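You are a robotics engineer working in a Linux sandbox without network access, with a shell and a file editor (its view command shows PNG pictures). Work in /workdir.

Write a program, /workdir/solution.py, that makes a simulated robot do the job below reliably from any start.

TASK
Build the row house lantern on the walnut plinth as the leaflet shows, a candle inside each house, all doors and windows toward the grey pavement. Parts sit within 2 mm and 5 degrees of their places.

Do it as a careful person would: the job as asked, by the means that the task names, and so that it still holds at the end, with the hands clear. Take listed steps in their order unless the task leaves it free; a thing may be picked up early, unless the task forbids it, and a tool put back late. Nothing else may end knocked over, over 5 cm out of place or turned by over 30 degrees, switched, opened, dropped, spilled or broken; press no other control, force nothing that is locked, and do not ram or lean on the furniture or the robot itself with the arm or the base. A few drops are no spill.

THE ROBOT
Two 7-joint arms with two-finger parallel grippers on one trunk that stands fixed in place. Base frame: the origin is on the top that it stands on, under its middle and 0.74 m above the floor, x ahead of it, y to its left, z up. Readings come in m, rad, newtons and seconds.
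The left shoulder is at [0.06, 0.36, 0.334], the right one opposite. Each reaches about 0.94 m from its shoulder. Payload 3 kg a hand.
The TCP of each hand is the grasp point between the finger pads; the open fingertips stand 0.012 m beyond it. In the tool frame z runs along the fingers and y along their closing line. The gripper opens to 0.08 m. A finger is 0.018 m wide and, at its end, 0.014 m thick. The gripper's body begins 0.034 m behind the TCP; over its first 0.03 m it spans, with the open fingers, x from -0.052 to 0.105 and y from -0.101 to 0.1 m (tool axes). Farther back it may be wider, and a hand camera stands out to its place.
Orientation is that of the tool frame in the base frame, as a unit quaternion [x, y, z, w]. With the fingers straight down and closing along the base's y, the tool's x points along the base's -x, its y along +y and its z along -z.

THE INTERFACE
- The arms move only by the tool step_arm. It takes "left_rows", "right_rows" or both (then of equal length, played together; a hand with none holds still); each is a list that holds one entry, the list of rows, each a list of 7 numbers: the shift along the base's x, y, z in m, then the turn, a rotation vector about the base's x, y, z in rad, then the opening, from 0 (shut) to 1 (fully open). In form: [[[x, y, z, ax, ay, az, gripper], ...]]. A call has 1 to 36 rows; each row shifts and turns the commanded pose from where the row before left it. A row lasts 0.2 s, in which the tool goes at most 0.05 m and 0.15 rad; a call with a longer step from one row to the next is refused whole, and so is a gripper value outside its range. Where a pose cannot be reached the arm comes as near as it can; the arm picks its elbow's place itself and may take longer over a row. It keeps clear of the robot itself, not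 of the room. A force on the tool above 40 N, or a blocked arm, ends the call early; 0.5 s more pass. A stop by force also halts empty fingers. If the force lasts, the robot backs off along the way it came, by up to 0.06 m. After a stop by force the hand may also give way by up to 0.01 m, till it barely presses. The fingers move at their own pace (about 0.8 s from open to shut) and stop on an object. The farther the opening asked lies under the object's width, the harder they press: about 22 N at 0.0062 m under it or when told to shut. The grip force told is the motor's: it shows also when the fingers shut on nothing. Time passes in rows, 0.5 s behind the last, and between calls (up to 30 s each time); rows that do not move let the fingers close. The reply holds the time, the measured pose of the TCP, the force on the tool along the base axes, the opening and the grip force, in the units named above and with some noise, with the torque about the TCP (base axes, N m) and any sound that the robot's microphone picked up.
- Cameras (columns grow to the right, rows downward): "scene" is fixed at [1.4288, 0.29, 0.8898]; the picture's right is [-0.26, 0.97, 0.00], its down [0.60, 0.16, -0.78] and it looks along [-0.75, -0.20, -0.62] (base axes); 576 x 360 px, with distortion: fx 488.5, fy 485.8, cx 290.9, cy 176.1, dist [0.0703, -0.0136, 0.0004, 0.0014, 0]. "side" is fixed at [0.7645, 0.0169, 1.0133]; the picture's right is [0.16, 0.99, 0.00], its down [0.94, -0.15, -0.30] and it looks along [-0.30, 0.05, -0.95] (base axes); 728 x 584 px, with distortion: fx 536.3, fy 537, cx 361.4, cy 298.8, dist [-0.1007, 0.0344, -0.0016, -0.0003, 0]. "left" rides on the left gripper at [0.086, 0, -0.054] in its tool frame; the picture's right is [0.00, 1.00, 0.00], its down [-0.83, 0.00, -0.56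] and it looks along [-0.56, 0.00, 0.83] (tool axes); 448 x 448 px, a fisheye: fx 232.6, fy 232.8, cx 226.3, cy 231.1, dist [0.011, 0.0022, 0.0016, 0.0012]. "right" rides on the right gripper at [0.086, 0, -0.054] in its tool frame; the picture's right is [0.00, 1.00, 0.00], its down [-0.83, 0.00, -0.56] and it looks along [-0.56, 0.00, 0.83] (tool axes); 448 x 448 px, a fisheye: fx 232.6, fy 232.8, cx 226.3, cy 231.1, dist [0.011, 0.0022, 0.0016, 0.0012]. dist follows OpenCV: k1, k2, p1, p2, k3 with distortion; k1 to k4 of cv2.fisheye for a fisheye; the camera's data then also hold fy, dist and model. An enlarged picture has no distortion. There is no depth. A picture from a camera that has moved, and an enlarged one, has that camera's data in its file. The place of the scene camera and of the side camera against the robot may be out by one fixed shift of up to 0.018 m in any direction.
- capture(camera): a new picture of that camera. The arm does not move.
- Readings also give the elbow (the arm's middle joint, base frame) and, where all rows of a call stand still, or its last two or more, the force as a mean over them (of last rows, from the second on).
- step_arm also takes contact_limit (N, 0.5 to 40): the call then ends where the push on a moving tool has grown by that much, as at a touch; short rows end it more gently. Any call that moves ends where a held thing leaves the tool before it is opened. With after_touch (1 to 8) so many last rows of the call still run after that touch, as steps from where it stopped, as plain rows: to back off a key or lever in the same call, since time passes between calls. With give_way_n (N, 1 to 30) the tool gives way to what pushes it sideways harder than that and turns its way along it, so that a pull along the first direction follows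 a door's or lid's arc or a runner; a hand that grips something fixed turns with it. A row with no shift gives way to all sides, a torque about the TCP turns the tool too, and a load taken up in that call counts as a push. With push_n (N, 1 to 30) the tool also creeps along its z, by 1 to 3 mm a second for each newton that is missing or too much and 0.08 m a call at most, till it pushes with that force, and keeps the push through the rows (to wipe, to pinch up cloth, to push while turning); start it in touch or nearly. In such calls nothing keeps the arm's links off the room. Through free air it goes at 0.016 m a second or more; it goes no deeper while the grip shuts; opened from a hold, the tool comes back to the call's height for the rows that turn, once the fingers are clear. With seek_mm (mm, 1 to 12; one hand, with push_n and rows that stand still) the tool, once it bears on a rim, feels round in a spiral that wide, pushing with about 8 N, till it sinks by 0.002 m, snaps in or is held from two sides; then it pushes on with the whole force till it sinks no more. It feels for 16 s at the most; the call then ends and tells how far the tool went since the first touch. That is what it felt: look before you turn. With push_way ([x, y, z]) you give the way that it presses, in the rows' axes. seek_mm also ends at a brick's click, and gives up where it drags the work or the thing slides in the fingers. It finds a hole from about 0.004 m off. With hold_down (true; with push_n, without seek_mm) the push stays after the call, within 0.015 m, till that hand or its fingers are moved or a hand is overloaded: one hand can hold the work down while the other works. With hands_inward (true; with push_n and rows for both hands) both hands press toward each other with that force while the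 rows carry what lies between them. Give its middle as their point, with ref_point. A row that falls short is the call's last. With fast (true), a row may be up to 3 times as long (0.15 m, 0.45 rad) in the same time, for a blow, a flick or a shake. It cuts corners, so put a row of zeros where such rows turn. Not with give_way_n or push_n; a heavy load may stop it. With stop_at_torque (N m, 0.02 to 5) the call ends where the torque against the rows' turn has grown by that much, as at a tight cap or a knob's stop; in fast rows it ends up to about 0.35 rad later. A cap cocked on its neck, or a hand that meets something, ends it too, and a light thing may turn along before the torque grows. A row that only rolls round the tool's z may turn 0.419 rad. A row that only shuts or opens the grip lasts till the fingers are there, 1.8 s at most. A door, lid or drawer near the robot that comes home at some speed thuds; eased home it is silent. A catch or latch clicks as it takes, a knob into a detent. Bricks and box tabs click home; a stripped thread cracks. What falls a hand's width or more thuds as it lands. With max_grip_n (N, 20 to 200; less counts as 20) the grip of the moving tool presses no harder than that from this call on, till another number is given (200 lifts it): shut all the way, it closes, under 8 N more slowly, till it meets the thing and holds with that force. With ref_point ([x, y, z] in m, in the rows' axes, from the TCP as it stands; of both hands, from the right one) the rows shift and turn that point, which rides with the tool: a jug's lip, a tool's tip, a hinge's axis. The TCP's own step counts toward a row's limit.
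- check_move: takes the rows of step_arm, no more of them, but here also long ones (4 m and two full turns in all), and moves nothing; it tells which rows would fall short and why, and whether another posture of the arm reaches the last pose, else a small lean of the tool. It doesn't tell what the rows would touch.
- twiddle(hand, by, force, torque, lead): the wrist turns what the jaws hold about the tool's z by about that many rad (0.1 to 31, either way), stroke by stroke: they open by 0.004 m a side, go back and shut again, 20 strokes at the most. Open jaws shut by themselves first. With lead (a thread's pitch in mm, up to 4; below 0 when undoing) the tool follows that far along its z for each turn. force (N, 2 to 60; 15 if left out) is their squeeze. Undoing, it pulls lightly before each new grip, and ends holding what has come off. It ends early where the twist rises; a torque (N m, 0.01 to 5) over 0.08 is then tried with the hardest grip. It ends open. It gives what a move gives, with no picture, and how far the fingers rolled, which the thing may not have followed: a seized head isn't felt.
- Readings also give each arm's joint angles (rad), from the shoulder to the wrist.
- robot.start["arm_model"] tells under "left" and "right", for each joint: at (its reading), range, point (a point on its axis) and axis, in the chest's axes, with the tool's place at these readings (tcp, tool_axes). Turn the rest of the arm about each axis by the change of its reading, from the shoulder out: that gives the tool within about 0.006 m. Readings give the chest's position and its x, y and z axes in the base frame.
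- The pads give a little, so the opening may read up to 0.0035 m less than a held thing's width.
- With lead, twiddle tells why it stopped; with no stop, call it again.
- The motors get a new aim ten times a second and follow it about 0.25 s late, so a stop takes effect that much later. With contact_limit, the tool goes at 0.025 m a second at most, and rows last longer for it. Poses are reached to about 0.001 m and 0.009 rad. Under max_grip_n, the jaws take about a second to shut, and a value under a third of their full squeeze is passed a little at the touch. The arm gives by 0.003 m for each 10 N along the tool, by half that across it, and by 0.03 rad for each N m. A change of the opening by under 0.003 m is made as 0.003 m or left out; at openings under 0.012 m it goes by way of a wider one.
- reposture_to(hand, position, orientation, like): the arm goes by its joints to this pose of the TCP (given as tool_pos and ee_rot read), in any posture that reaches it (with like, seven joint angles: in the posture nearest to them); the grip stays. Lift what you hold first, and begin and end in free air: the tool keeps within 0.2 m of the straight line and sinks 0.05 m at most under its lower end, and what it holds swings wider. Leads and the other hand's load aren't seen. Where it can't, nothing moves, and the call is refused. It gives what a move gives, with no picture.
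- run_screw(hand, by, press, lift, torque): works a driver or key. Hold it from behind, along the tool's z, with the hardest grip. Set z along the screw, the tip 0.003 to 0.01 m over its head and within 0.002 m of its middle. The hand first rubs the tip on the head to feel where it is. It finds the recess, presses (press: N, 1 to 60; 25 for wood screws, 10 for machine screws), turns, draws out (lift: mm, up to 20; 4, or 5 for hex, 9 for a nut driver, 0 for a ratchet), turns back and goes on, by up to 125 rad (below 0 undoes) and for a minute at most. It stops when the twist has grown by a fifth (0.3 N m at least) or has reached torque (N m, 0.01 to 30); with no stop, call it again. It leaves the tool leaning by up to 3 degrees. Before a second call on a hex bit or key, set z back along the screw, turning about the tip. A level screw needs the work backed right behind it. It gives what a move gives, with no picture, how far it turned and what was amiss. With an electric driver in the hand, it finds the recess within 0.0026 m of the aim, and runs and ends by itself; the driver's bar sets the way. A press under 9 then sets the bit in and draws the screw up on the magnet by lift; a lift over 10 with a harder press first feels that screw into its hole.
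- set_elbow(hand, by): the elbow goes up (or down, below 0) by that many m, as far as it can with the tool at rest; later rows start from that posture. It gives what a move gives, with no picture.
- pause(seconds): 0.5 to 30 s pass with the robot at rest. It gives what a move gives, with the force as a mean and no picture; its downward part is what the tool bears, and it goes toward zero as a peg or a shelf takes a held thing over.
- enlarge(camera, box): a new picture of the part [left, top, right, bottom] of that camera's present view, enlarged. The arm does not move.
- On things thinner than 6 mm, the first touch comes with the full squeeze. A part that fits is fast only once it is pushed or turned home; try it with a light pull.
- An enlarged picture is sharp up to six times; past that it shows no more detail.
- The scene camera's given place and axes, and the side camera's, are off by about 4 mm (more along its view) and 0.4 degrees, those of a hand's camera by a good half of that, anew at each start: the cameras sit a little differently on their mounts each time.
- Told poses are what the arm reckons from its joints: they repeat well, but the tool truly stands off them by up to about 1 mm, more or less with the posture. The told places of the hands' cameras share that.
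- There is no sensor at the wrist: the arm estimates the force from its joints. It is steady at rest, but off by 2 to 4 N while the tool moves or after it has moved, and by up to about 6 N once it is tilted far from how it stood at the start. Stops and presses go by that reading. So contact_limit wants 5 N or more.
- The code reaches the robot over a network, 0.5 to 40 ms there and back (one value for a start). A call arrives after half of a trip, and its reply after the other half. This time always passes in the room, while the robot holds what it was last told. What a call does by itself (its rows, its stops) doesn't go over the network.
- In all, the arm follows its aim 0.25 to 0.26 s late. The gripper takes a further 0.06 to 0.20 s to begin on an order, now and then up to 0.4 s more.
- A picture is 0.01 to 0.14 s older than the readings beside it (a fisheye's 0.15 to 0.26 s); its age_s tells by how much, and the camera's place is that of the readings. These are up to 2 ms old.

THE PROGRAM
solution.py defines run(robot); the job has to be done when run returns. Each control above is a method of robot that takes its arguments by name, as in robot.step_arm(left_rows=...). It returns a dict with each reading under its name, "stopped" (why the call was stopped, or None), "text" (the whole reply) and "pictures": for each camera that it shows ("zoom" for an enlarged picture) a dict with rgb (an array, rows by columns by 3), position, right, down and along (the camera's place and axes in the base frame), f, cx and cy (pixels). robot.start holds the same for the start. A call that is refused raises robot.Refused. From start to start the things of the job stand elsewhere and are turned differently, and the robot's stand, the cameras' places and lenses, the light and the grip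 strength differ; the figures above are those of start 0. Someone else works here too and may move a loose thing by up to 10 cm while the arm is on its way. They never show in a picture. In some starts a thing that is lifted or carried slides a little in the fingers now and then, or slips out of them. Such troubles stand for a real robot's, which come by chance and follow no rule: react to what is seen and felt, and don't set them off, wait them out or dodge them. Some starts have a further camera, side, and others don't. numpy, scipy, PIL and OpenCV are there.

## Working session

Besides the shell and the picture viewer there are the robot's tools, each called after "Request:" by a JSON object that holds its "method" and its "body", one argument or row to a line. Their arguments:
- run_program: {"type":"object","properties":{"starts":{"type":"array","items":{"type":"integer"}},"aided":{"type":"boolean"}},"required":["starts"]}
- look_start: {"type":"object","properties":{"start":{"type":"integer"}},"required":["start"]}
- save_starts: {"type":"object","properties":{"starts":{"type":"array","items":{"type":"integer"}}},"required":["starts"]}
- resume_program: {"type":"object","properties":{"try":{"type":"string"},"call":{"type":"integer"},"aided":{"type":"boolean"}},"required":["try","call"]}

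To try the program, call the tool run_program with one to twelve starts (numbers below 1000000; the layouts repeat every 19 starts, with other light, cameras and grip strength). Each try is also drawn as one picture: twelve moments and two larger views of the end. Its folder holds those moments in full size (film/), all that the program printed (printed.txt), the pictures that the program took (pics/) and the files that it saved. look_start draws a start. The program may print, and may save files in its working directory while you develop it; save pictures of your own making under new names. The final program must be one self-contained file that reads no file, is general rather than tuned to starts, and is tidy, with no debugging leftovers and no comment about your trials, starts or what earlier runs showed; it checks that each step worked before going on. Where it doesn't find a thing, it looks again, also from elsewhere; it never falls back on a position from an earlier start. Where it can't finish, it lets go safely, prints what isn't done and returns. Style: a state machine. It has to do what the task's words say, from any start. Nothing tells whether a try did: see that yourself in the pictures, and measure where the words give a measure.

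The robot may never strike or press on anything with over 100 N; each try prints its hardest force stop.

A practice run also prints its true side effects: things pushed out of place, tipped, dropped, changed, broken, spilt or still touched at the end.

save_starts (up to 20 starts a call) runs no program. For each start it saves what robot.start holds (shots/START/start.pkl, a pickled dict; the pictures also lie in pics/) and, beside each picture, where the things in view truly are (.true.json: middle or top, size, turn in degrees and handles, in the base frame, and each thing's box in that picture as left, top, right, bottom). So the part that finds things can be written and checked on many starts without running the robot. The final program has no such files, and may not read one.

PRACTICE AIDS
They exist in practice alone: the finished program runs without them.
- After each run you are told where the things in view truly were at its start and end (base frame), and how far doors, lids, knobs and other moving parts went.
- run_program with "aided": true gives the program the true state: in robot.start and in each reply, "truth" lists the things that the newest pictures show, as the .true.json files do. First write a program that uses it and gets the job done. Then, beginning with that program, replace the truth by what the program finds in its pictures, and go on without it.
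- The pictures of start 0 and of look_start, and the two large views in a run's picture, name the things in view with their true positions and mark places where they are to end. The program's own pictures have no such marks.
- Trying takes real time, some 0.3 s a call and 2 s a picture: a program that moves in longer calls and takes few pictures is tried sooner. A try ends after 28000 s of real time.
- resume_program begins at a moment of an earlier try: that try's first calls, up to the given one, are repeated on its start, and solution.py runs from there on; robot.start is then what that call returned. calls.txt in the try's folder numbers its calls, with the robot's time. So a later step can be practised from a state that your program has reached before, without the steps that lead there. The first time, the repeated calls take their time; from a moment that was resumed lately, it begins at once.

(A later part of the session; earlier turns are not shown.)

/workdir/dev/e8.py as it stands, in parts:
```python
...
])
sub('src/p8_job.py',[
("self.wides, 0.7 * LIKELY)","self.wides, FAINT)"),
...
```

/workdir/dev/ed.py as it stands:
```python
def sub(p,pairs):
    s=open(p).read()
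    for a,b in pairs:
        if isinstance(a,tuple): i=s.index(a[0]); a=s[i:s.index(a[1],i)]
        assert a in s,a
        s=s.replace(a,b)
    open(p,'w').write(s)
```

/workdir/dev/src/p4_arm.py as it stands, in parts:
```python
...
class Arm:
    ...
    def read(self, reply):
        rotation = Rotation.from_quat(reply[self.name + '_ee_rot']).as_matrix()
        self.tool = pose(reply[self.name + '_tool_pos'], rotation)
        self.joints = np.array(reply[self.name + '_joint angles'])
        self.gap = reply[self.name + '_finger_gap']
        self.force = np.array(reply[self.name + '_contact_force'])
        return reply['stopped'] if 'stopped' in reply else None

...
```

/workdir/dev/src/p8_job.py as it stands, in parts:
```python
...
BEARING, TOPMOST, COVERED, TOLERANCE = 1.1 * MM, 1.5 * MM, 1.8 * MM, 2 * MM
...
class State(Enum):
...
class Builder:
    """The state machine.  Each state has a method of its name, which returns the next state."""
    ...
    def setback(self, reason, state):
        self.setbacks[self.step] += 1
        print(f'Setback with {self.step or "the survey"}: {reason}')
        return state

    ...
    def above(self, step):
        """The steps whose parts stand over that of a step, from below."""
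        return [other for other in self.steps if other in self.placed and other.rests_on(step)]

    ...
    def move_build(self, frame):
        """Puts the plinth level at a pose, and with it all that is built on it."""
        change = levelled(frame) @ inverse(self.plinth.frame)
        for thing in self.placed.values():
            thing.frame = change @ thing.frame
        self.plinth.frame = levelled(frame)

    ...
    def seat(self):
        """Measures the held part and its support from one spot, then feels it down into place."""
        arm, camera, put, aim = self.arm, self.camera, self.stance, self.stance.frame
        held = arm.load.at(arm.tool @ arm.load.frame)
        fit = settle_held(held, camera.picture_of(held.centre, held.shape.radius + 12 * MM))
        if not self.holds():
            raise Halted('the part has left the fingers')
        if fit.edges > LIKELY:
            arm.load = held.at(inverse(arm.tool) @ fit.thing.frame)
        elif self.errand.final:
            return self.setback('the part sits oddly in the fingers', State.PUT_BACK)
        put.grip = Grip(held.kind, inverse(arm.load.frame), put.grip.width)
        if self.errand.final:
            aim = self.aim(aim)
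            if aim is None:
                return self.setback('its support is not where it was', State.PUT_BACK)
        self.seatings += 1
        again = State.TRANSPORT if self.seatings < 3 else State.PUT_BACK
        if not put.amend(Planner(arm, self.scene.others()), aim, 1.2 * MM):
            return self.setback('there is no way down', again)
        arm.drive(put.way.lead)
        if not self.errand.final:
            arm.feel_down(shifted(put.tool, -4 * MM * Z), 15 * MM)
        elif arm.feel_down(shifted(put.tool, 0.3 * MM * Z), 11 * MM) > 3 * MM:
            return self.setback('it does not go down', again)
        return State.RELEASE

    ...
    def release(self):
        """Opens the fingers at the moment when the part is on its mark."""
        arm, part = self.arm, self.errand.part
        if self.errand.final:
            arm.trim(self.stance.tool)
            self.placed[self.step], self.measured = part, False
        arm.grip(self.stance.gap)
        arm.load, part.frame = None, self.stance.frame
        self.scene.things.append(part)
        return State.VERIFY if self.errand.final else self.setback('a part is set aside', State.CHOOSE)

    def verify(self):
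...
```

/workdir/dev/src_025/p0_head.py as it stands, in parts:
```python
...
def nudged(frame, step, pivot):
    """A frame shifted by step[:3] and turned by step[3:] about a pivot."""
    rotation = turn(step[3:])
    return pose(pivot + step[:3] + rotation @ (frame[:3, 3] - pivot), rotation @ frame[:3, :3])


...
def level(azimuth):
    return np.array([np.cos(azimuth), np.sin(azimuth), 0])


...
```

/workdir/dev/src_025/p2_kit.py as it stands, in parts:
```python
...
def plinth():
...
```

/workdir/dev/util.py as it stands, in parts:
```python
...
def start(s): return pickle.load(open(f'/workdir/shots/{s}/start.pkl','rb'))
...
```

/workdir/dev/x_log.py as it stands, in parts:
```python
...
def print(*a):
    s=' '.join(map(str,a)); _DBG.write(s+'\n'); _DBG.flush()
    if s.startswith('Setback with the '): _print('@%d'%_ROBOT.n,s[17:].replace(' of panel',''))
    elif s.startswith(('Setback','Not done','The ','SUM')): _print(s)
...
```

Request:
{"method": "run_program", "body": {
  "starts": [58,59,62,64,65,66,67],
  "aided": true
}}

```text
start 58: the program ran to its end; ended at 1090 s after 875 calls; force stops 0; side effects: none; picture: runs/026_start58/film.png
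truly, at the start (base frame, m): walnut plinth middle [0.426, 0.013, 0.013], turned -95.0 degrees; battery candle middle [0.521, 0.21, 0.021], turned 43.0 degrees; red ground floor piece middle [0.283, -0.255, 0.029], turned 45.0 degrees; red upper floor piece middle [0.342, -0.196, 0.026], turned 44.0 degrees; gable roof piece middle [0.634, 0.097, 0.023], turned 46.0 degrees; battery candle middle [0.704, 0.187, 0.021], turned -172.0 degrees; teal ground floor piece middle [0.168, -0.257, 0.029], turned 42.0 degrees; teal upper floor piece middle [0.228, -0.083, 0.026], turned 42.0 degrees; teal upper floor piece middle [0.17, -0.141, 0.026], turned 47.0 degrees; flat roof piece middle [0.285, -0.139, 0.017], turned 44.0 degrees; chimney pot middle [0.643, 0.339, 0.016], turned -16.0 degrees; battery candle middle [0.734, 0.085, 0.016], turned -24.0 degrees; yellow ground floor piece middle [0.226, -0.198, 0.029], turned 45.0 degrees; yellow upper floor piece middle [0.578, 0.153, 0.026], turned 47.0 degrees; mansard roof piece middle [0.111, -0.2, 0.023], turned 45.0 degrees; chimney pot middle [0.679, 0.136, 0.016], turned 73.0 degrees
truly, at the end (base frame, m): walnut plinth middle [0.426, 0.013, 0.013], turned -95.0 degrees; battery candle middle [0.436, 0.071, 0.032], turned 31.0 degrees; red ground floor piece middle [0.436, 0.071, 0.04], turned -95.0 degrees; red upper floor piece middle [0.435, 0.071, 0.079], turned -95.0 degrees; gable roof piece middle [0.436, 0.071, 0.112], turned -95.0 degrees; battery candle middle [0.427, -0.045, 0.032], turned 152.0 degrees; teal ground floor piece middle [0.431, 0.013, 0.04], turned -94.0 degrees; teal upper floor piece middle [0.431, 0.013, 0.079], turned -94.0 degrees; teal upper floor piece middle [0.431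, 0.013, 0.115], turned -95.0 degrees; flat roof piece middle [0.43, 0.012, 0.142], turned -95.0 degrees; chimney pot middle [0.439, 0.0, 0.155], turned -75.0 degrees; battery candle middle [0.431, 0.013, 0.032], turned -48.0 degrees; yellow ground floor piece middle [0.426, -0.045, 0.04], turned -94.0 degrees; yellow upper floor piece middle [0.426, -0.045, 0.079], turned -95.0 degrees; mansard roof piece middle [0.426, -0.045, 0.112], turned -95.0 degrees; chimney pot middle [0.439, -0.039, 0.132], turned 25.0 degrees
@324 red upper floor 4: there is no way to carry it
@334 red upper floor 4: a part is set aside
The lantern is built.
SUM calls 875 t 1090 real 1408 maxcpu 44 rss 410 worst 0.9 0.1 chimney pot

start 59: the program ran to its end; ended at 1116 s after 892 calls; force stops 0; side effects: none; picture: runs/026_start59/film.png
truly, at the start (base frame, m): walnut plinth middle [0.444, 0.037, 0.013], turned -11.0 degrees; battery candle middle [0.507, 0.247, 0.021], turned 47.0 degrees; red ground floor piece middle [0.274, -0.308, 0.024], turned -21.0 degrees; red upper floor piece middle [0.306, -0.161, 0.026], turned 44.0 degrees; gable roof piece middle [0.626, 0.14, 0.023], turned 49.0 degrees; battery candle middle [0.521, 0.406, 0.016], turned -77.0 degrees; teal ground floor piece middle [0.132, -0.221, 0.029], turned 42.0 degrees; teal upper floor piece middle [0.193, -0.047, 0.026], turned 42.0 degrees; teal upper floor piece middle [0.134, -0.106, 0.026], turned 47.0 degrees; flat roof piece middle [0.25, -0.104, 0.017], turned 44.0 degrees; chimney pot middle [0.563, 0.273, 0.016], turned 162.0 degrees; battery candle middle [0.606, 0.367, 0.021], turned -158.0 degrees; yellow ground floor piece middle [0.211, -0.245, 0.029], turned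 -136.0 degrees; yellow upper floor piece middle [0.566, 0.193, 0.026], turned 50.0 degrees; mansard roof piece middle [0.076, -0.165, 0.023], turned 45.0 degrees; chimney pot middle [0.659, 0.281, 0.016], turned 49.0 degrees
truly, at the end (base frame, m): walnut plinth middle [0.444, 0.037, 0.013], turned -11.0 degrees; battery candle middle [0.388, 0.053, 0.032], turned 11.0 degrees; red ground floor piece middle [0.388, 0.054, 0.04], turned -11.0 degrees; red upper floor piece middle [0.387, 0.054, 0.079], turned -11.0 degrees; gable roof piece middle [0.387, 0.053, 0.112], turned -11.0 degrees; battery candle middle [0.502, 0.031, 0.032], turned -113.0 degrees; teal ground floor piece middle [0.445, 0.043, 0.04], turned -11.0 degrees; teal upper floor piece middle [0.444, 0.042, 0.079], turned -11.0 degrees; teal upper floor piece middle [0.444, 0.043, 0.115], turned -11.0 degrees; flat roof piece middle [0.444, 0.043, 0.142], turned -11.0 degrees; chimney pot middle [0.497, 0.045, 0.132], turned 150.0 degrees; battery candle middle [0.445, 0.042, 0.032], turned 178.0 degrees; yellow ground floor piece middle [0.502, 0.032, 0.04], turned -11.0 degrees; yellow upper floor piece middle [0.502, 0.031, 0.079], turned -11.0 degrees; mansard roof piece middle [0.502, 0.032, 0.112], turned -11.0 degrees; chimney pot middle [0.458, 0.05, 0.155], turned 14.0 degrees
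@312 red upper floor 4: stopped in row 5 (left hand): the held thing left the tool; the commanded pose is now the measured one
The lantern is built.
SUM calls 892 t 1116 real 1429 maxcpu 49 rss 402 worst 1.3 -0.5 tree

start 62: the program ran to its end; ended at 1046 s after 882 calls; force stops 0; side effects: none; picture: runs/026_start62/film.png
truly, at the start (base frame, m): walnut plinth middle [0.436, -0.001, 0.013], turned -66.0 degrees; battery candle middle [0.486, 0.245, 0.021], turned 43.0 degrees; red ground floor piece middle [0.252, -0.206, 0.029], turned 49.0 degrees; red upper floor piece middle [0.307, -0.143, 0.026], turned 48.0 degrees; gable roof piece middle [0.599, 0.132, 0.023], turned 46.0 degrees; battery candle middle [0.571, 0.266, 0.021], turned -129.0 degrees; teal ground floor piece middle [0.137, -0.215, 0.029], turned 46.0 degrees; teal upper floor piece middle [0.187, -0.038, 0.026], turned 46.0 degrees; teal upper floor piece middle [0.132, -0.1, 0.026], turned 51.0 degrees; flat roof piece middle [0.247, -0.09, 0.017], turned 47.0 degrees; chimney pot middle [0.506, 0.286, 0.016], turned -75.0 degrees; battery candle middle [0.77, 0.205, 0.016], turned -39.0 degrees; yellow ground floor piece middle [0.283, -0.281, 0.024], turned 49.0 degrees; yellow upper floor piece middle [0.542, 0.189, 0.026], turned 47.0 degrees; mansard roof piece middle [0.077, -0.162, 0.023], turned 49.0 degrees; chimney pot middle [0.553, 0.389, 0.011], turned 45.0 degrees
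truly, at the end (base frame, m): walnut plinth middle [0.436, 0.0, 0.013], turned -66.0 degrees; battery candle middle [0.417, 0.055, 0.032], turned 8.0 degrees; red ground floor piece middle [0.417, 0.055, 0.04], turned -66.0 degrees; red upper floor piece middle [0.417, 0.055, 0.079], turned -66.0 degrees; gable roof piece middle [0.417, 0.055, 0.112], turned -66.0 degrees; battery candle middle [0.464, -0.051, 0.032], turned -166.0 degrees; teal ground floor piece middle [0.441, 0.002, 0.04], turned -66.0 degrees; teal upper floor piece middle [0.441, 0.002, 0.079], turned -66.0 degrees; teal upper floor piece middle [0.441, 0.002, 0.115], turned -66.0 degrees; flat roof piece middle [0.441, 0.002, 0.142], turned -66.0 degrees; chimney pot middle [0.472, -0.039, 0.132], turned -100.0 degrees; battery candle middle [0.441, 0.002, 0.032], turned -38.0 degrees; yellow ground floor piece middle [0.465, -0.051, 0.04], turned -66.0 degrees; yellow upper floor piece middle [0.465, -0.051, 0.079], turned -66.0 degrees; mansard roof piece middle [0.465, -0.051, 0.112], turned -66.0 degrees; chimney pot middle [0.456, -0.005, 0.155], turned 9.0 degrees
@104 candle 2: the fingers do not hold it
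@112 candle 2: the part has gone
The lantern is built.
SUM calls 882 t 1046 real 1354 maxcpu 27 rss 410 worst 1.3 -0.6 tree

start 64: the program ran to its end; ended at 1092 s after 828 calls; force stops 0; side effects: none; picture: runs/026_start64/film.png
truly, at the start (base frame, m): walnut plinth middle [0.447, -0.04, 0.013], turned 150.0 degrees; battery candle middle [0.521, 0.21, 0.021], turned 43.0 degrees; red ground floor piece middle [0.283, -0.255, 0.029], turned 45.0 degrees; red upper floor piece middle [0.341, -0.196, 0.026], turned 44.0 degrees; gable roof piece middle [0.634, 0.097, 0.023], turned 46.0 degrees; battery candle middle [0.709, 0.063, 0.016], turned -48.0 degrees; teal ground floor piece middle [0.21, -0.286, 0.029], turned -148.0 degrees; teal upper floor piece middle [0.228, -0.083, 0.026], turned 42.0 degrees; teal upper floor piece middle [0.17, -0.141, 0.026], turned 47.0 degrees; flat roof piece middle [0.285, -0.139, 0.017], turned 44.0 degrees; chimney pot middle [0.773, 0.141, 0.011], turned -98.0 degrees; battery candle middle [0.53, 0.345, 0.016], turned -179.0 degrees; yellow ground floor piece middle [0.226, -0.198, 0.029], turned 45.0 degrees; yellow upper floor piece middle [0.578, 0.153, 0.026], turned 47.0 degrees; mansard roof piece middle [0.111, -0.2, 0.023], turned 45.0 degrees; chimney pot middle [0.687, 0.216, 0.016], turned -118.0 degrees
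truly, at the end (base frame, m): walnut plinth middle [0.448, -0.041, 0.013], turned 150.0 degrees; battery candle middle [0.445, -0.045, 0.032], turned 8.0 degrees; red ground floor piece middle [0.496, -0.074, 0.04], turned 150.0 degrees; red upper floor piece middle [0.496, -0.074, 0.079], turned 150.0 degrees; gable roof piece middle [0.497, -0.075, 0.112], turned 150.0 degrees; battery candle middle [0.496, -0.074, 0.032], turned -72.0 degrees; teal ground floor piece middle [0.445, -0.045, 0.04], turned 150.0 degrees; teal upper floor piece middle [0.445, -0.045, 0.079], turned 150.0 degrees; teal upper floor piece middle [0.446, -0.045, 0.115], turned 150.0 degrees; flat roof piece middle [0.446, -0.045, 0.142], turned 150.0 degrees; chimney pot middle [0.431, -0.048, 0.155], turned 83.0 degrees; battery candle middle [0.395, -0.016, 0.032], turned 133.0 degrees; yellow ground floor piece middle [0.395, -0.016, 0.04], turned 150.0 degrees; yellow upper floor piece middle [0.395, -0.016, 0.079], turned 150.0 degrees; mansard roof piece middle [0.395, -0.017, 0.112], turned 150.0 degrees; chimney pot middle [0.396, -0.031, 0.132], turned -159.0 degrees
The lantern is built.
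SUM calls 828 t 1092 real 1415 maxcpu 68 rss 379 worst 1.3 -0.3 tree

start 65: the program ran to its end; ended at 1217 s after 985 calls; force stops 0; side effects: none; picture: runs/026_start65/film.png
truly, at the start (base frame, m): walnut plinth middle [0.435, 0.005, 0.013], turned -128.0 degrees; battery candle middle [0.486, 0.245, 0.021], turned 43.0 degrees; red ground floor piece middle [0.247, -0.219, 0.029], turned 45.0 degrees; red upper floor piece middle [0.306, -0.161, 0.026], turned 44.0 degrees; gable roof piece middle [0.599, 0.132, 0.023], turned 46.0 degrees; battery candle middle [0.588, 0.28, 0.021], turned -95.0 degrees; teal ground floor piece middle [0.146, -0.244, 0.029], turned -26.0 degrees; teal upper floor piece middle [0.193, -0.047, 0.026], turned 42.0 degrees; teal upper floor piece middle [0.134, -0.106, 0.026], turned 47.0 degrees; flat roof piece middle [0.25, -0.104, 0.017], turned 44.0 degrees; chimney pot middle [0.572, 0.378, 0.016], turned 102.0 degrees; battery candle middle [0.658, 0.191, 0.021], turned 48.0 degrees; yellow ground floor piece middle [0.191, -0.163, 0.029], turned 45.0 degrees; yellow upper floor piece middle [0.542, 0.189, 0.026], turned 47.0 degrees; mansard roof piece middle [0.076, -0.165, 0.023], turned 45.0 degrees; chimney pot middle [0.747, 0.17, 0.011], turned 82.0 degrees
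truly, at the end (base frame, m): walnut plinth middle [0.436, 0.005, 0.013], turned -128.0 degrees; battery candle middle [0.404, -0.044, 0.032], turned 32.0 degrees; red ground floor piece middle [0.476, 0.048, 0.04], turned -128.0 degrees; red upper floor piece middle [0.476, 0.047, 0.079], turned -128.0 degrees; gable roof piece middle [0.476, 0.047, 0.112], turned -128.0 degrees; battery candle middle [0.44, 0.002, 0.032], turned -119.0 degrees; teal ground floor piece middle [0.44, 0.001, 0.04], turned -128.0 degrees; teal upper floor piece middle [0.44, 0.002, 0.079], turned -128.0 degrees; teal upper floor piece middle [0.44, 0.002, 0.115], turned -128.0 degrees; flat roof piece middle [0.44, 0.002, 0.142], turned -128.0 degrees; chimney pot middle [0.44, -0.014, 0.155], turned 42.0 degrees; battery candle middle [0.476, 0.047, 0.032], turned 61.0 degrees; yellow ground floor piece middle [0.403, -0.044, 0.04], turned -128.0 degrees; yellow upper floor piece middle [0.403, -0.044, 0.079], turned -128.0 degrees; mansard roof piece middle [0.403, -0.044, 0.112], turned -128.0 degrees; chimney pot middle [0.417, -0.045, 0.132], turned 130.0 degrees
@66 candle 2: the part has gone
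@293 teal ground floor 3: a part is set aside
@659 mansard roof 6: a part is set aside
@901 tree 8: it does not go down
The lantern is built.
SUM calls 985 t 1217 real 1571 maxcpu 18 rss 434 worst 0.8 -0.7 tree

start 66: the program ran to its end; ended at 1117 s after 929 calls; force stops 0; side effects: none; picture: runs/026_start66/film.png
truly, at the start (base frame, m): walnut plinth middle [0.404, -0.089, 0.013], turned 136.0 degrees; battery candle middle [0.521, 0.21, 0.021], turned 43.0 degrees; red ground floor piece middle [0.165, -0.252, 0.029], turned 34.0 degrees; red upper floor piece middle [0.341, -0.196, 0.026], turned 44.0 degrees; gable roof piece middle [0.634, 0.097, 0.023], turned 46.0 degrees; battery candle middle [0.523, 0.334, 0.016], turned 42.0 degrees; teal ground floor piece middle [0.219, -0.313, 0.029], turned 70.0 degrees; teal upper floor piece middle [0.228, -0.083, 0.026], turned 42.0 degrees; teal upper floor piece middle [0.17, -0.141, 0.026], turned 47.0 degrees; flat roof piece middle [0.285, -0.139, 0.017], turned 44.0 degrees; chimney pot middle [0.665, 0.139, 0.016], turned 79.0 degrees; battery candle middle [0.68, 0.284, 0.021], turned 135.0 degrees; yellow ground floor piece middle [0.226, -0.198, 0.029], turned 45.0 degrees; yellow upper floor piece middle [0.578, 0.153, 0.026], turned 47.0 degrees; mansard roof piece middle [0.111, -0.2, 0.023], turned 45.0 degrees; chimney pot middle [0.702, 0.224, 0.016], turned -50.0 degrees
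truly, at the end (base frame, m): walnut plinth middle [0.404, -0.089, 0.013], turned 136.0 degrees; battery candle middle [0.401, -0.092, 0.032], turned 49.0 degrees; red ground floor piece middle [0.442, -0.133, 0.04], turned 136.0 degrees; red upper floor piece middle [0.442, -0.134, 0.079], turned 136.0 degrees; gable roof piece middle [0.442, -0.134, 0.112], turned 136.0 degrees; battery candle middle [0.442, -0.133, 0.032], turned 2.0 degrees; teal ground floor piece middle [0.4, -0.092, 0.04], turned 136.0 degrees; teal upper floor piece middle [0.4, -0.092, 0.079], turned 136.0 degrees; teal upper floor piece middle [0.4, -0.092, 0.115], turned 136.0 degrees; flat roof piece middle [0.4, -0.092, 0.142], turned 136.0 degrees; chimney pot middle [0.356, -0.066, 0.132], turned 52.0 degrees; battery candle middle [0.358, -0.052, 0.032], turned 87.0 degrees; yellow ground floor piece middle [0.359, -0.052, 0.04], turned 135.0 degrees; yellow upper floor piece middle [0.359, -0.052, 0.079], turned 136.0 degrees; mansard roof piece middle [0.359, -0.052, 0.112], turned 136.0 degrees; chimney pot middle [0.385, -0.091, 0.155], turned -46.0 degrees
@73 candle 2: the fingers do not hold it
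@81 candle 2: the part has gone
@764 chimney pot 7: there is no way down
The lantern is built.
SUM calls 929 t 1116 real 1441 maxcpu 18 rss 394 worst 0.9 0.0 teal upper floor

start 67: the program ran to its end; ended at 1109 s after 918 calls; force stops 0; side effects: none; picture: runs/026_start67/film.png
truly, at the start (base frame, m): walnut plinth middle [0.403, 0.019, 0.013], turned -92.0 degrees; battery candle middle [0.486, 0.245, 0.021], turned 43.0 degrees; red ground floor piece middle [0.325, -0.261, 0.024], turned 102.0 degrees; red upper floor piece middle [0.306, -0.161, 0.026], turned 44.0 degrees; gable roof piece middle [0.599, 0.132, 0.023], turned 46.0 degrees; battery candle middle [0.474, 0.521, 0.016], turned -140.0 degrees; teal ground floor piece middle [0.132, -0.221, 0.029], turned 42.0 degrees; teal upper floor piece middle [0.193, -0.047, 0.026], turned 42.0 degrees; teal upper floor piece middle [0.134, -0.106, 0.026], turned 47.0 degrees; flat roof piece middle [0.25, -0.104, 0.017], turned 44.0 degrees; chimney pot middle [0.636, 0.218, 0.016], turned -116.0 degrees; battery candle middle [0.762, 0.183, 0.016], turned 93.0 degrees; yellow ground floor piece middle [0.222, -0.197, 0.029], turned 95.0 degrees; yellow upper floor piece middle [0.542, 0.189, 0.026], turned 47.0 degrees; mansard roof piece middle [0.076, -0.165, 0.023], turned 45.0 degrees; chimney pot middle [0.508, 0.284, 0.016], turned 175.0 degrees
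truly, at the end (base frame, m): walnut plinth middle [0.403, 0.019, 0.013], turned -92.0 degrees; battery candle middle [0.41, 0.076, 0.032], turned -29.0 degrees; red ground floor piece middle [0.41, 0.077, 0.04], turned -92.0 degrees; red upper floor piece middle [0.41, 0.077, 0.079], turned -93.0 degrees; gable roof piece middle [0.41, 0.077, 0.112], turned -93.0 degrees; battery candle middle [0.406, -0.039, 0.032], turned -39.0 degrees; teal ground floor piece middle [0.408, 0.019, 0.04], turned -92.0 degrees; teal upper floor piece middle [0.408, 0.019, 0.079], turned -92.0 degrees; teal upper floor piece middle [0.408, 0.019, 0.115], turned -92.0 degrees; flat roof piece middle [0.408, 0.019, 0.142], turned -92.0 degrees; chimney pot middle [0.418, 0.006, 0.155], turned -153.0 degrees; battery candle middle [0.408, 0.019, 0.032], turned 57.0 degrees; yellow ground floor piece middle [0.406, -0.039, 0.04], turned -92.0 degrees; yellow upper floor piece middle [0.405, -0.04, 0.079], turned -92.0 degrees; mansard roof piece middle [0.406, -0.04, 0.112], turned -92.0 degrees; chimney pot middle [0.418, -0.033, 0.132], turned -44.0 degrees
@131 candle 2: the part has gone
@837 tree 8: it does not go down
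The lantern is built.
SUM calls 918 t 1109 real 1418 maxcpu 17 rss 404 worst 1.1 0.3 chimney pot
```

```bash
cd /workdir/runs; f(){ echo "--- $1 $2"; grep -B$3 -A$4 -m1 "$2" 026_start$1/debug.txt | cut -c1-150; }; f 62 "do not hold" 5 5; f 66 "do not hold" 5 5; f 65 "does not go down" 9 7; f 67 "does not go down" 9 7; f 66 "no way down" 7 5; f 58 "no way to carry" 5 6; grep -c "leant" 02[56]*/calls.txt | grep -v ":0"
```

```text
--- 62 do not hold
choose>INSPECT n87 t116 real208 cpu0 == the candle of panel 2
    examine@91 candle 1 e0.96 p0.89 s198 lean 0 err 1.2 -0.4 y0.0
plan>APPROACH n93 t120 real212 cpu0 left final=True az-12 tilt-0 gap47 at [0.   0.   0.02]
    refit@97 candle e0.96 p0.85 s198 moved [ 0.3 -0.1  0.5] err 1.5 -0.5 y0.0
    feel -0.1 force [-3.9 -1.   0.1]
Setback with the candle of panel 2: the fingers do not hold it
grasp>CHOOSE n104 t133 real226 cpu0 gap 47.3
choose>INSPECT n104 t133 real226 cpu0 == the candle of panel 2
    examine@108 candle 1 e0.07 p0.00 s200 lean 0 
    examine_freely@112 candle 2 e0.24 p0.00 s308 lean 131 
Setback with the candle of panel 2: the part has gone
--- 66 do not hold
choose>INSPECT n56 t55 real116 cpu0 == the candle of panel 2
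    examine@60 candle 1 e0.97 p0.69 s197 lean 0 err 1.0 0.7 y0.0
plan>APPROACH n62 t78 real132 cpu0 left final=True az-0 tilt-0 gap47 at [0.   0.   0.02]
    refit@66 candle e0.97 p0.74 s192 moved [0.5 0.  0.2] err 1.6 0.7 y0.0
    feel -0.7 force [-0.8 -0.1  0.1]
Setback with the candle of panel 2: the fingers do not hold it
grasp>CHOOSE n73 t91 real145 cpu0 gap 46.7
choose>INSPECT n73 t91 real145 cpu0 == the candle of panel 2
    examine@77 candle 1 e0.12 p0.00 s197 lean 0 
    examine_freely@81 candle 2 e0.31 p0.00 s351 lean 130 
Setback with the candle of panel 2: the part has gone
--- 65 does not go down
plan>APPROACH n882 t1063 real1419 cpu15 left final=True az-0 tilt30 gap38 at [-0.021  0.     0.04 ]
    refit@886 tree e0.86 p0.97 s101 moved [ 0.1 -0.2 -0.2] 
    feel 0.1 force [ 0.1 -1.  -0.7]
grasp>TRANSPORT n891 t1088 real1428 cpu0 gap 24.5
    held@896 e0.74 p0.75 s164 moved [-0.8 -0.3 -0.7] turn 0.1 
    build@897 True err 1.9 0.9 y-0.4
    refit@897 plinth e0.96 p0.36 s695 moved [0.  0.1 0.3] err 1.9 1.0 y-0.4
    stopped@901: in row 6 (left hand): the force on the tool changed by as much as was asked; the c
    feel 7.0 force [-1.6 -1.  -2. ]
Setback with the tree of panel 8: it does not go down
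    held@906 e0.72 p0.75 s170 moved [ 0.   0.3 -0.2] turn 0.0 
    build@907 True err 0.9 0.5 y-0.4
    refit@907 plinth e0.96 p0.58 s689 moved [0.  0.1 0.3] err 0.9 0.5 y-0.4
    feel -0.2 force [-1.8 -0.3  0.9]
    trim [0.1 0.3 0.4]
    build@930 True err 0.9 0.4 y-0.3
choose>MEASURE n930 t1134 real1505 cpu0 == the tree of panel 8
--- 67 does not go down
plan>APPROACH n818 t985 real1256 cpu3 left final=True az12 tilt-30 gap38 at [0.021 0.    0.04 ]
    refit@822 tree e0.85 p0.82 s254 moved [ 0.2 -0.2 -0.4] 
    feel 0.2 force [2.4 0.7 0.9]
grasp>TRANSPORT n827 t998 real1265 cpu0 gap 24.3
    held@832 e0.60 p0.44 s230 moved [ 0.5 -0.2  5.2] turn 0.1 
    build@833 True err 0.3 -1.2 y-0.4
    refit@833 plinth e0.74 p0.29 s549 moved [-0.1  0.  -0.3] err 0.2 -1.2 y-0.4
    stopped@837: in row 5 (left hand): the force on the tool changed by as much as was asked; the c
    feel 8.3 force [0.7 1.8 0.6]
Setback with the tree of panel 8: it does not go down
    held@842 e0.70 p0.49 s240 moved [ 0.8  0.1 -1.2] turn 0.1 
    build@843 True err -0.3 0.0 y-0.3
    refit@843 plinth e0.81 p0.30 s715 moved [-0.   0.2 -0. ] err -0.3 0.2 y-0.3
    feel 0.1 force [2.4 1.2 1.5]
    trim [0.5 0.2 0.4]
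    build@866 True err -0.3 -0.2 y-0.3
choose>MEASURE n866 t1042 real1350 cpu0 == the tree of panel 8
--- 66 no way down
plan>APPROACH n748 t870 real1127 cpu1 left final=True az-12 tilt0 gap28 at [0.   0.   0.02]
    refit@752 chimney pot e0.92 p0.92 s130 moved [ 0.  -0.2  0.2] err 1.7 0.5 y0.0
    feel 0.6 force [ 0.2 -0.3 -1.2]
grasp>TRANSPORT n757 t881 real1136 cpu0 gap 15.0
    held@763 e0.77 p0.71 s115 moved [0.1 0.1 2.5] turn 0.1 err -0.1 -0.4 y0.0
    build@764 True err 0.3 -0.0 y-0.4
    refit@764 flat roof e0.86 p0.89 s445 moved [-0.1 -0.   0.7] err -0.0 -0.4 y-0.2
Setback with the chimney pot of panel 7: there is no way down
    held@770 e0.74 p0.68 s118 moved [ 0.4 -0.6  0.1] turn 0.0 err 1.1 0.1 y0.0
    build@771 True err 1.1 0.6 y-0.3
    refit@771 flat roof e0.88 p0.88 s447 moved [ 0.4 -0.1  0.7] err 1.3 0.1 y-0.3
    feel 0.6 force [-0.7 -0.1 -1.2]
    trim [-0.1 -0.1  1. ]
--- 58 no way to carry
    examine@313 red upper floor 1 e0.85 p0.64 s1060 lean 0 err -0.7 -0.4 y0.3
plan>APPROACH n315 t367 real448 cpu3 left final=True az-46 tilt-30 gap68 at [ 0.013 -0.     0.027]
    refit@319 red upper floor e0.82 p0.59 s885 moved [ 0.6 -0.6  0. ] err -0.1 -1.0 y0.2
    feel 0.5 force [ 1.   0.8 -1. ]
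grasp>TRANSPORT n324 t381 real458 cpu0 gap 56.0
Setback with the red upper floor of panel 4: there is no way to carry it
    held@329 e0.81 p0.74 s525 moved [-0.4  0.3  0.4] turn 0.1 err 0.4 -0.6 y-0.4
    stopped@333: in row 10 (left hand): the force on the tool changed by as much as was asked; the 
    feel 4.4 force [ 0.7  0.4 -0.6]
Setback with the red upper floor of panel 4: a part is set aside
choose>INSPECT n334 t395 real482 cpu0 == the red upper floor of panel 4
    examine@338 red upper floor 1 e0.84 p0.62 s1059 lean 0 err -0.9 -0.3 y0.2
```

```bash
cd /workdir/dev; cat > /tmp/e1.py <<'EOF'
from ed import sub
sub('src/p8_job.py',[
('''        return State.VERIFY if self.errand.final else self.setback('a part is set aside', State.CHOOSE)
''','''        if self.errand.final:
            return State.VERIFY
        return self.setback('a part is set aside', State.SURVEY if self.errand.retreat else State.CHOOSE)
'''),
])
EOF
python3 -c "exec(open('/tmp/e1.py').read())"
cat > x_fault2.py <<'EOF'
_F={}
def _plan_faults(b):
    if not _F:
        rng=np.random.default_rng(int(abs(b.robot.start['left_tool_pos'][0]*b.robot.start['right_tool_pos'][1])*1e8))
        _F.update(rng=rng,shift=int(rng.choice([0,1,3,4,6,9,11,15])),right=int(rng.choice([3,4,5,6,7,9,11,12])),unbuild=int(rng.choice([3,4,5,6,7,8,11])))
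        print('The faults',{k:v for k,v in _F.items() if k!='rng'})
    return b.steps.index(b.step) if b.step else None
_transport=Builder.transport
def _t(b):
    if _plan_faults(b)==_F['shift'] and b.errand.final:
        _F['shift']=-1; rng=_F['rng']; d=rng.uniform(.02,.06)*level(rng.uniform(0,6.3))
        if b.steps.index(b.step)>8: d*=.3
        b.move_build(nudged(b.plinth.frame,np.r_[d,0,0,rng.uniform(-.1,.1)],b.plinth.centre)); print('The plinth INJ shift',(d*1e3).round())
    return _transport(b)
Builder.transport=_t
_solve=Builder.solve
def _s(b,task,point,without=None):
    if _plan_faults(b)==_F['right'] and without is not None and b.arm is b.arms[0] and b.setbacks[b.step]<2: return None
    return _solve(b,task,point,without)
Builder.solve=_s
_amiss=Builder.is_amiss
def _a(b,step,found,limit):
    _plan_faults(b)
    if b.steps.index(step)==_F['unbuild'] and b.above(step) and limit<=TOLERANCE:
        _F['unbuild']=-1; print('The part INJ amiss'); return True
    return _amiss(b,step,found,limit)
Builder.is_amiss=_a
EOF
python3 build.py src/p*.py x_fault2.py x_log.py
```

```text
(no output)
```

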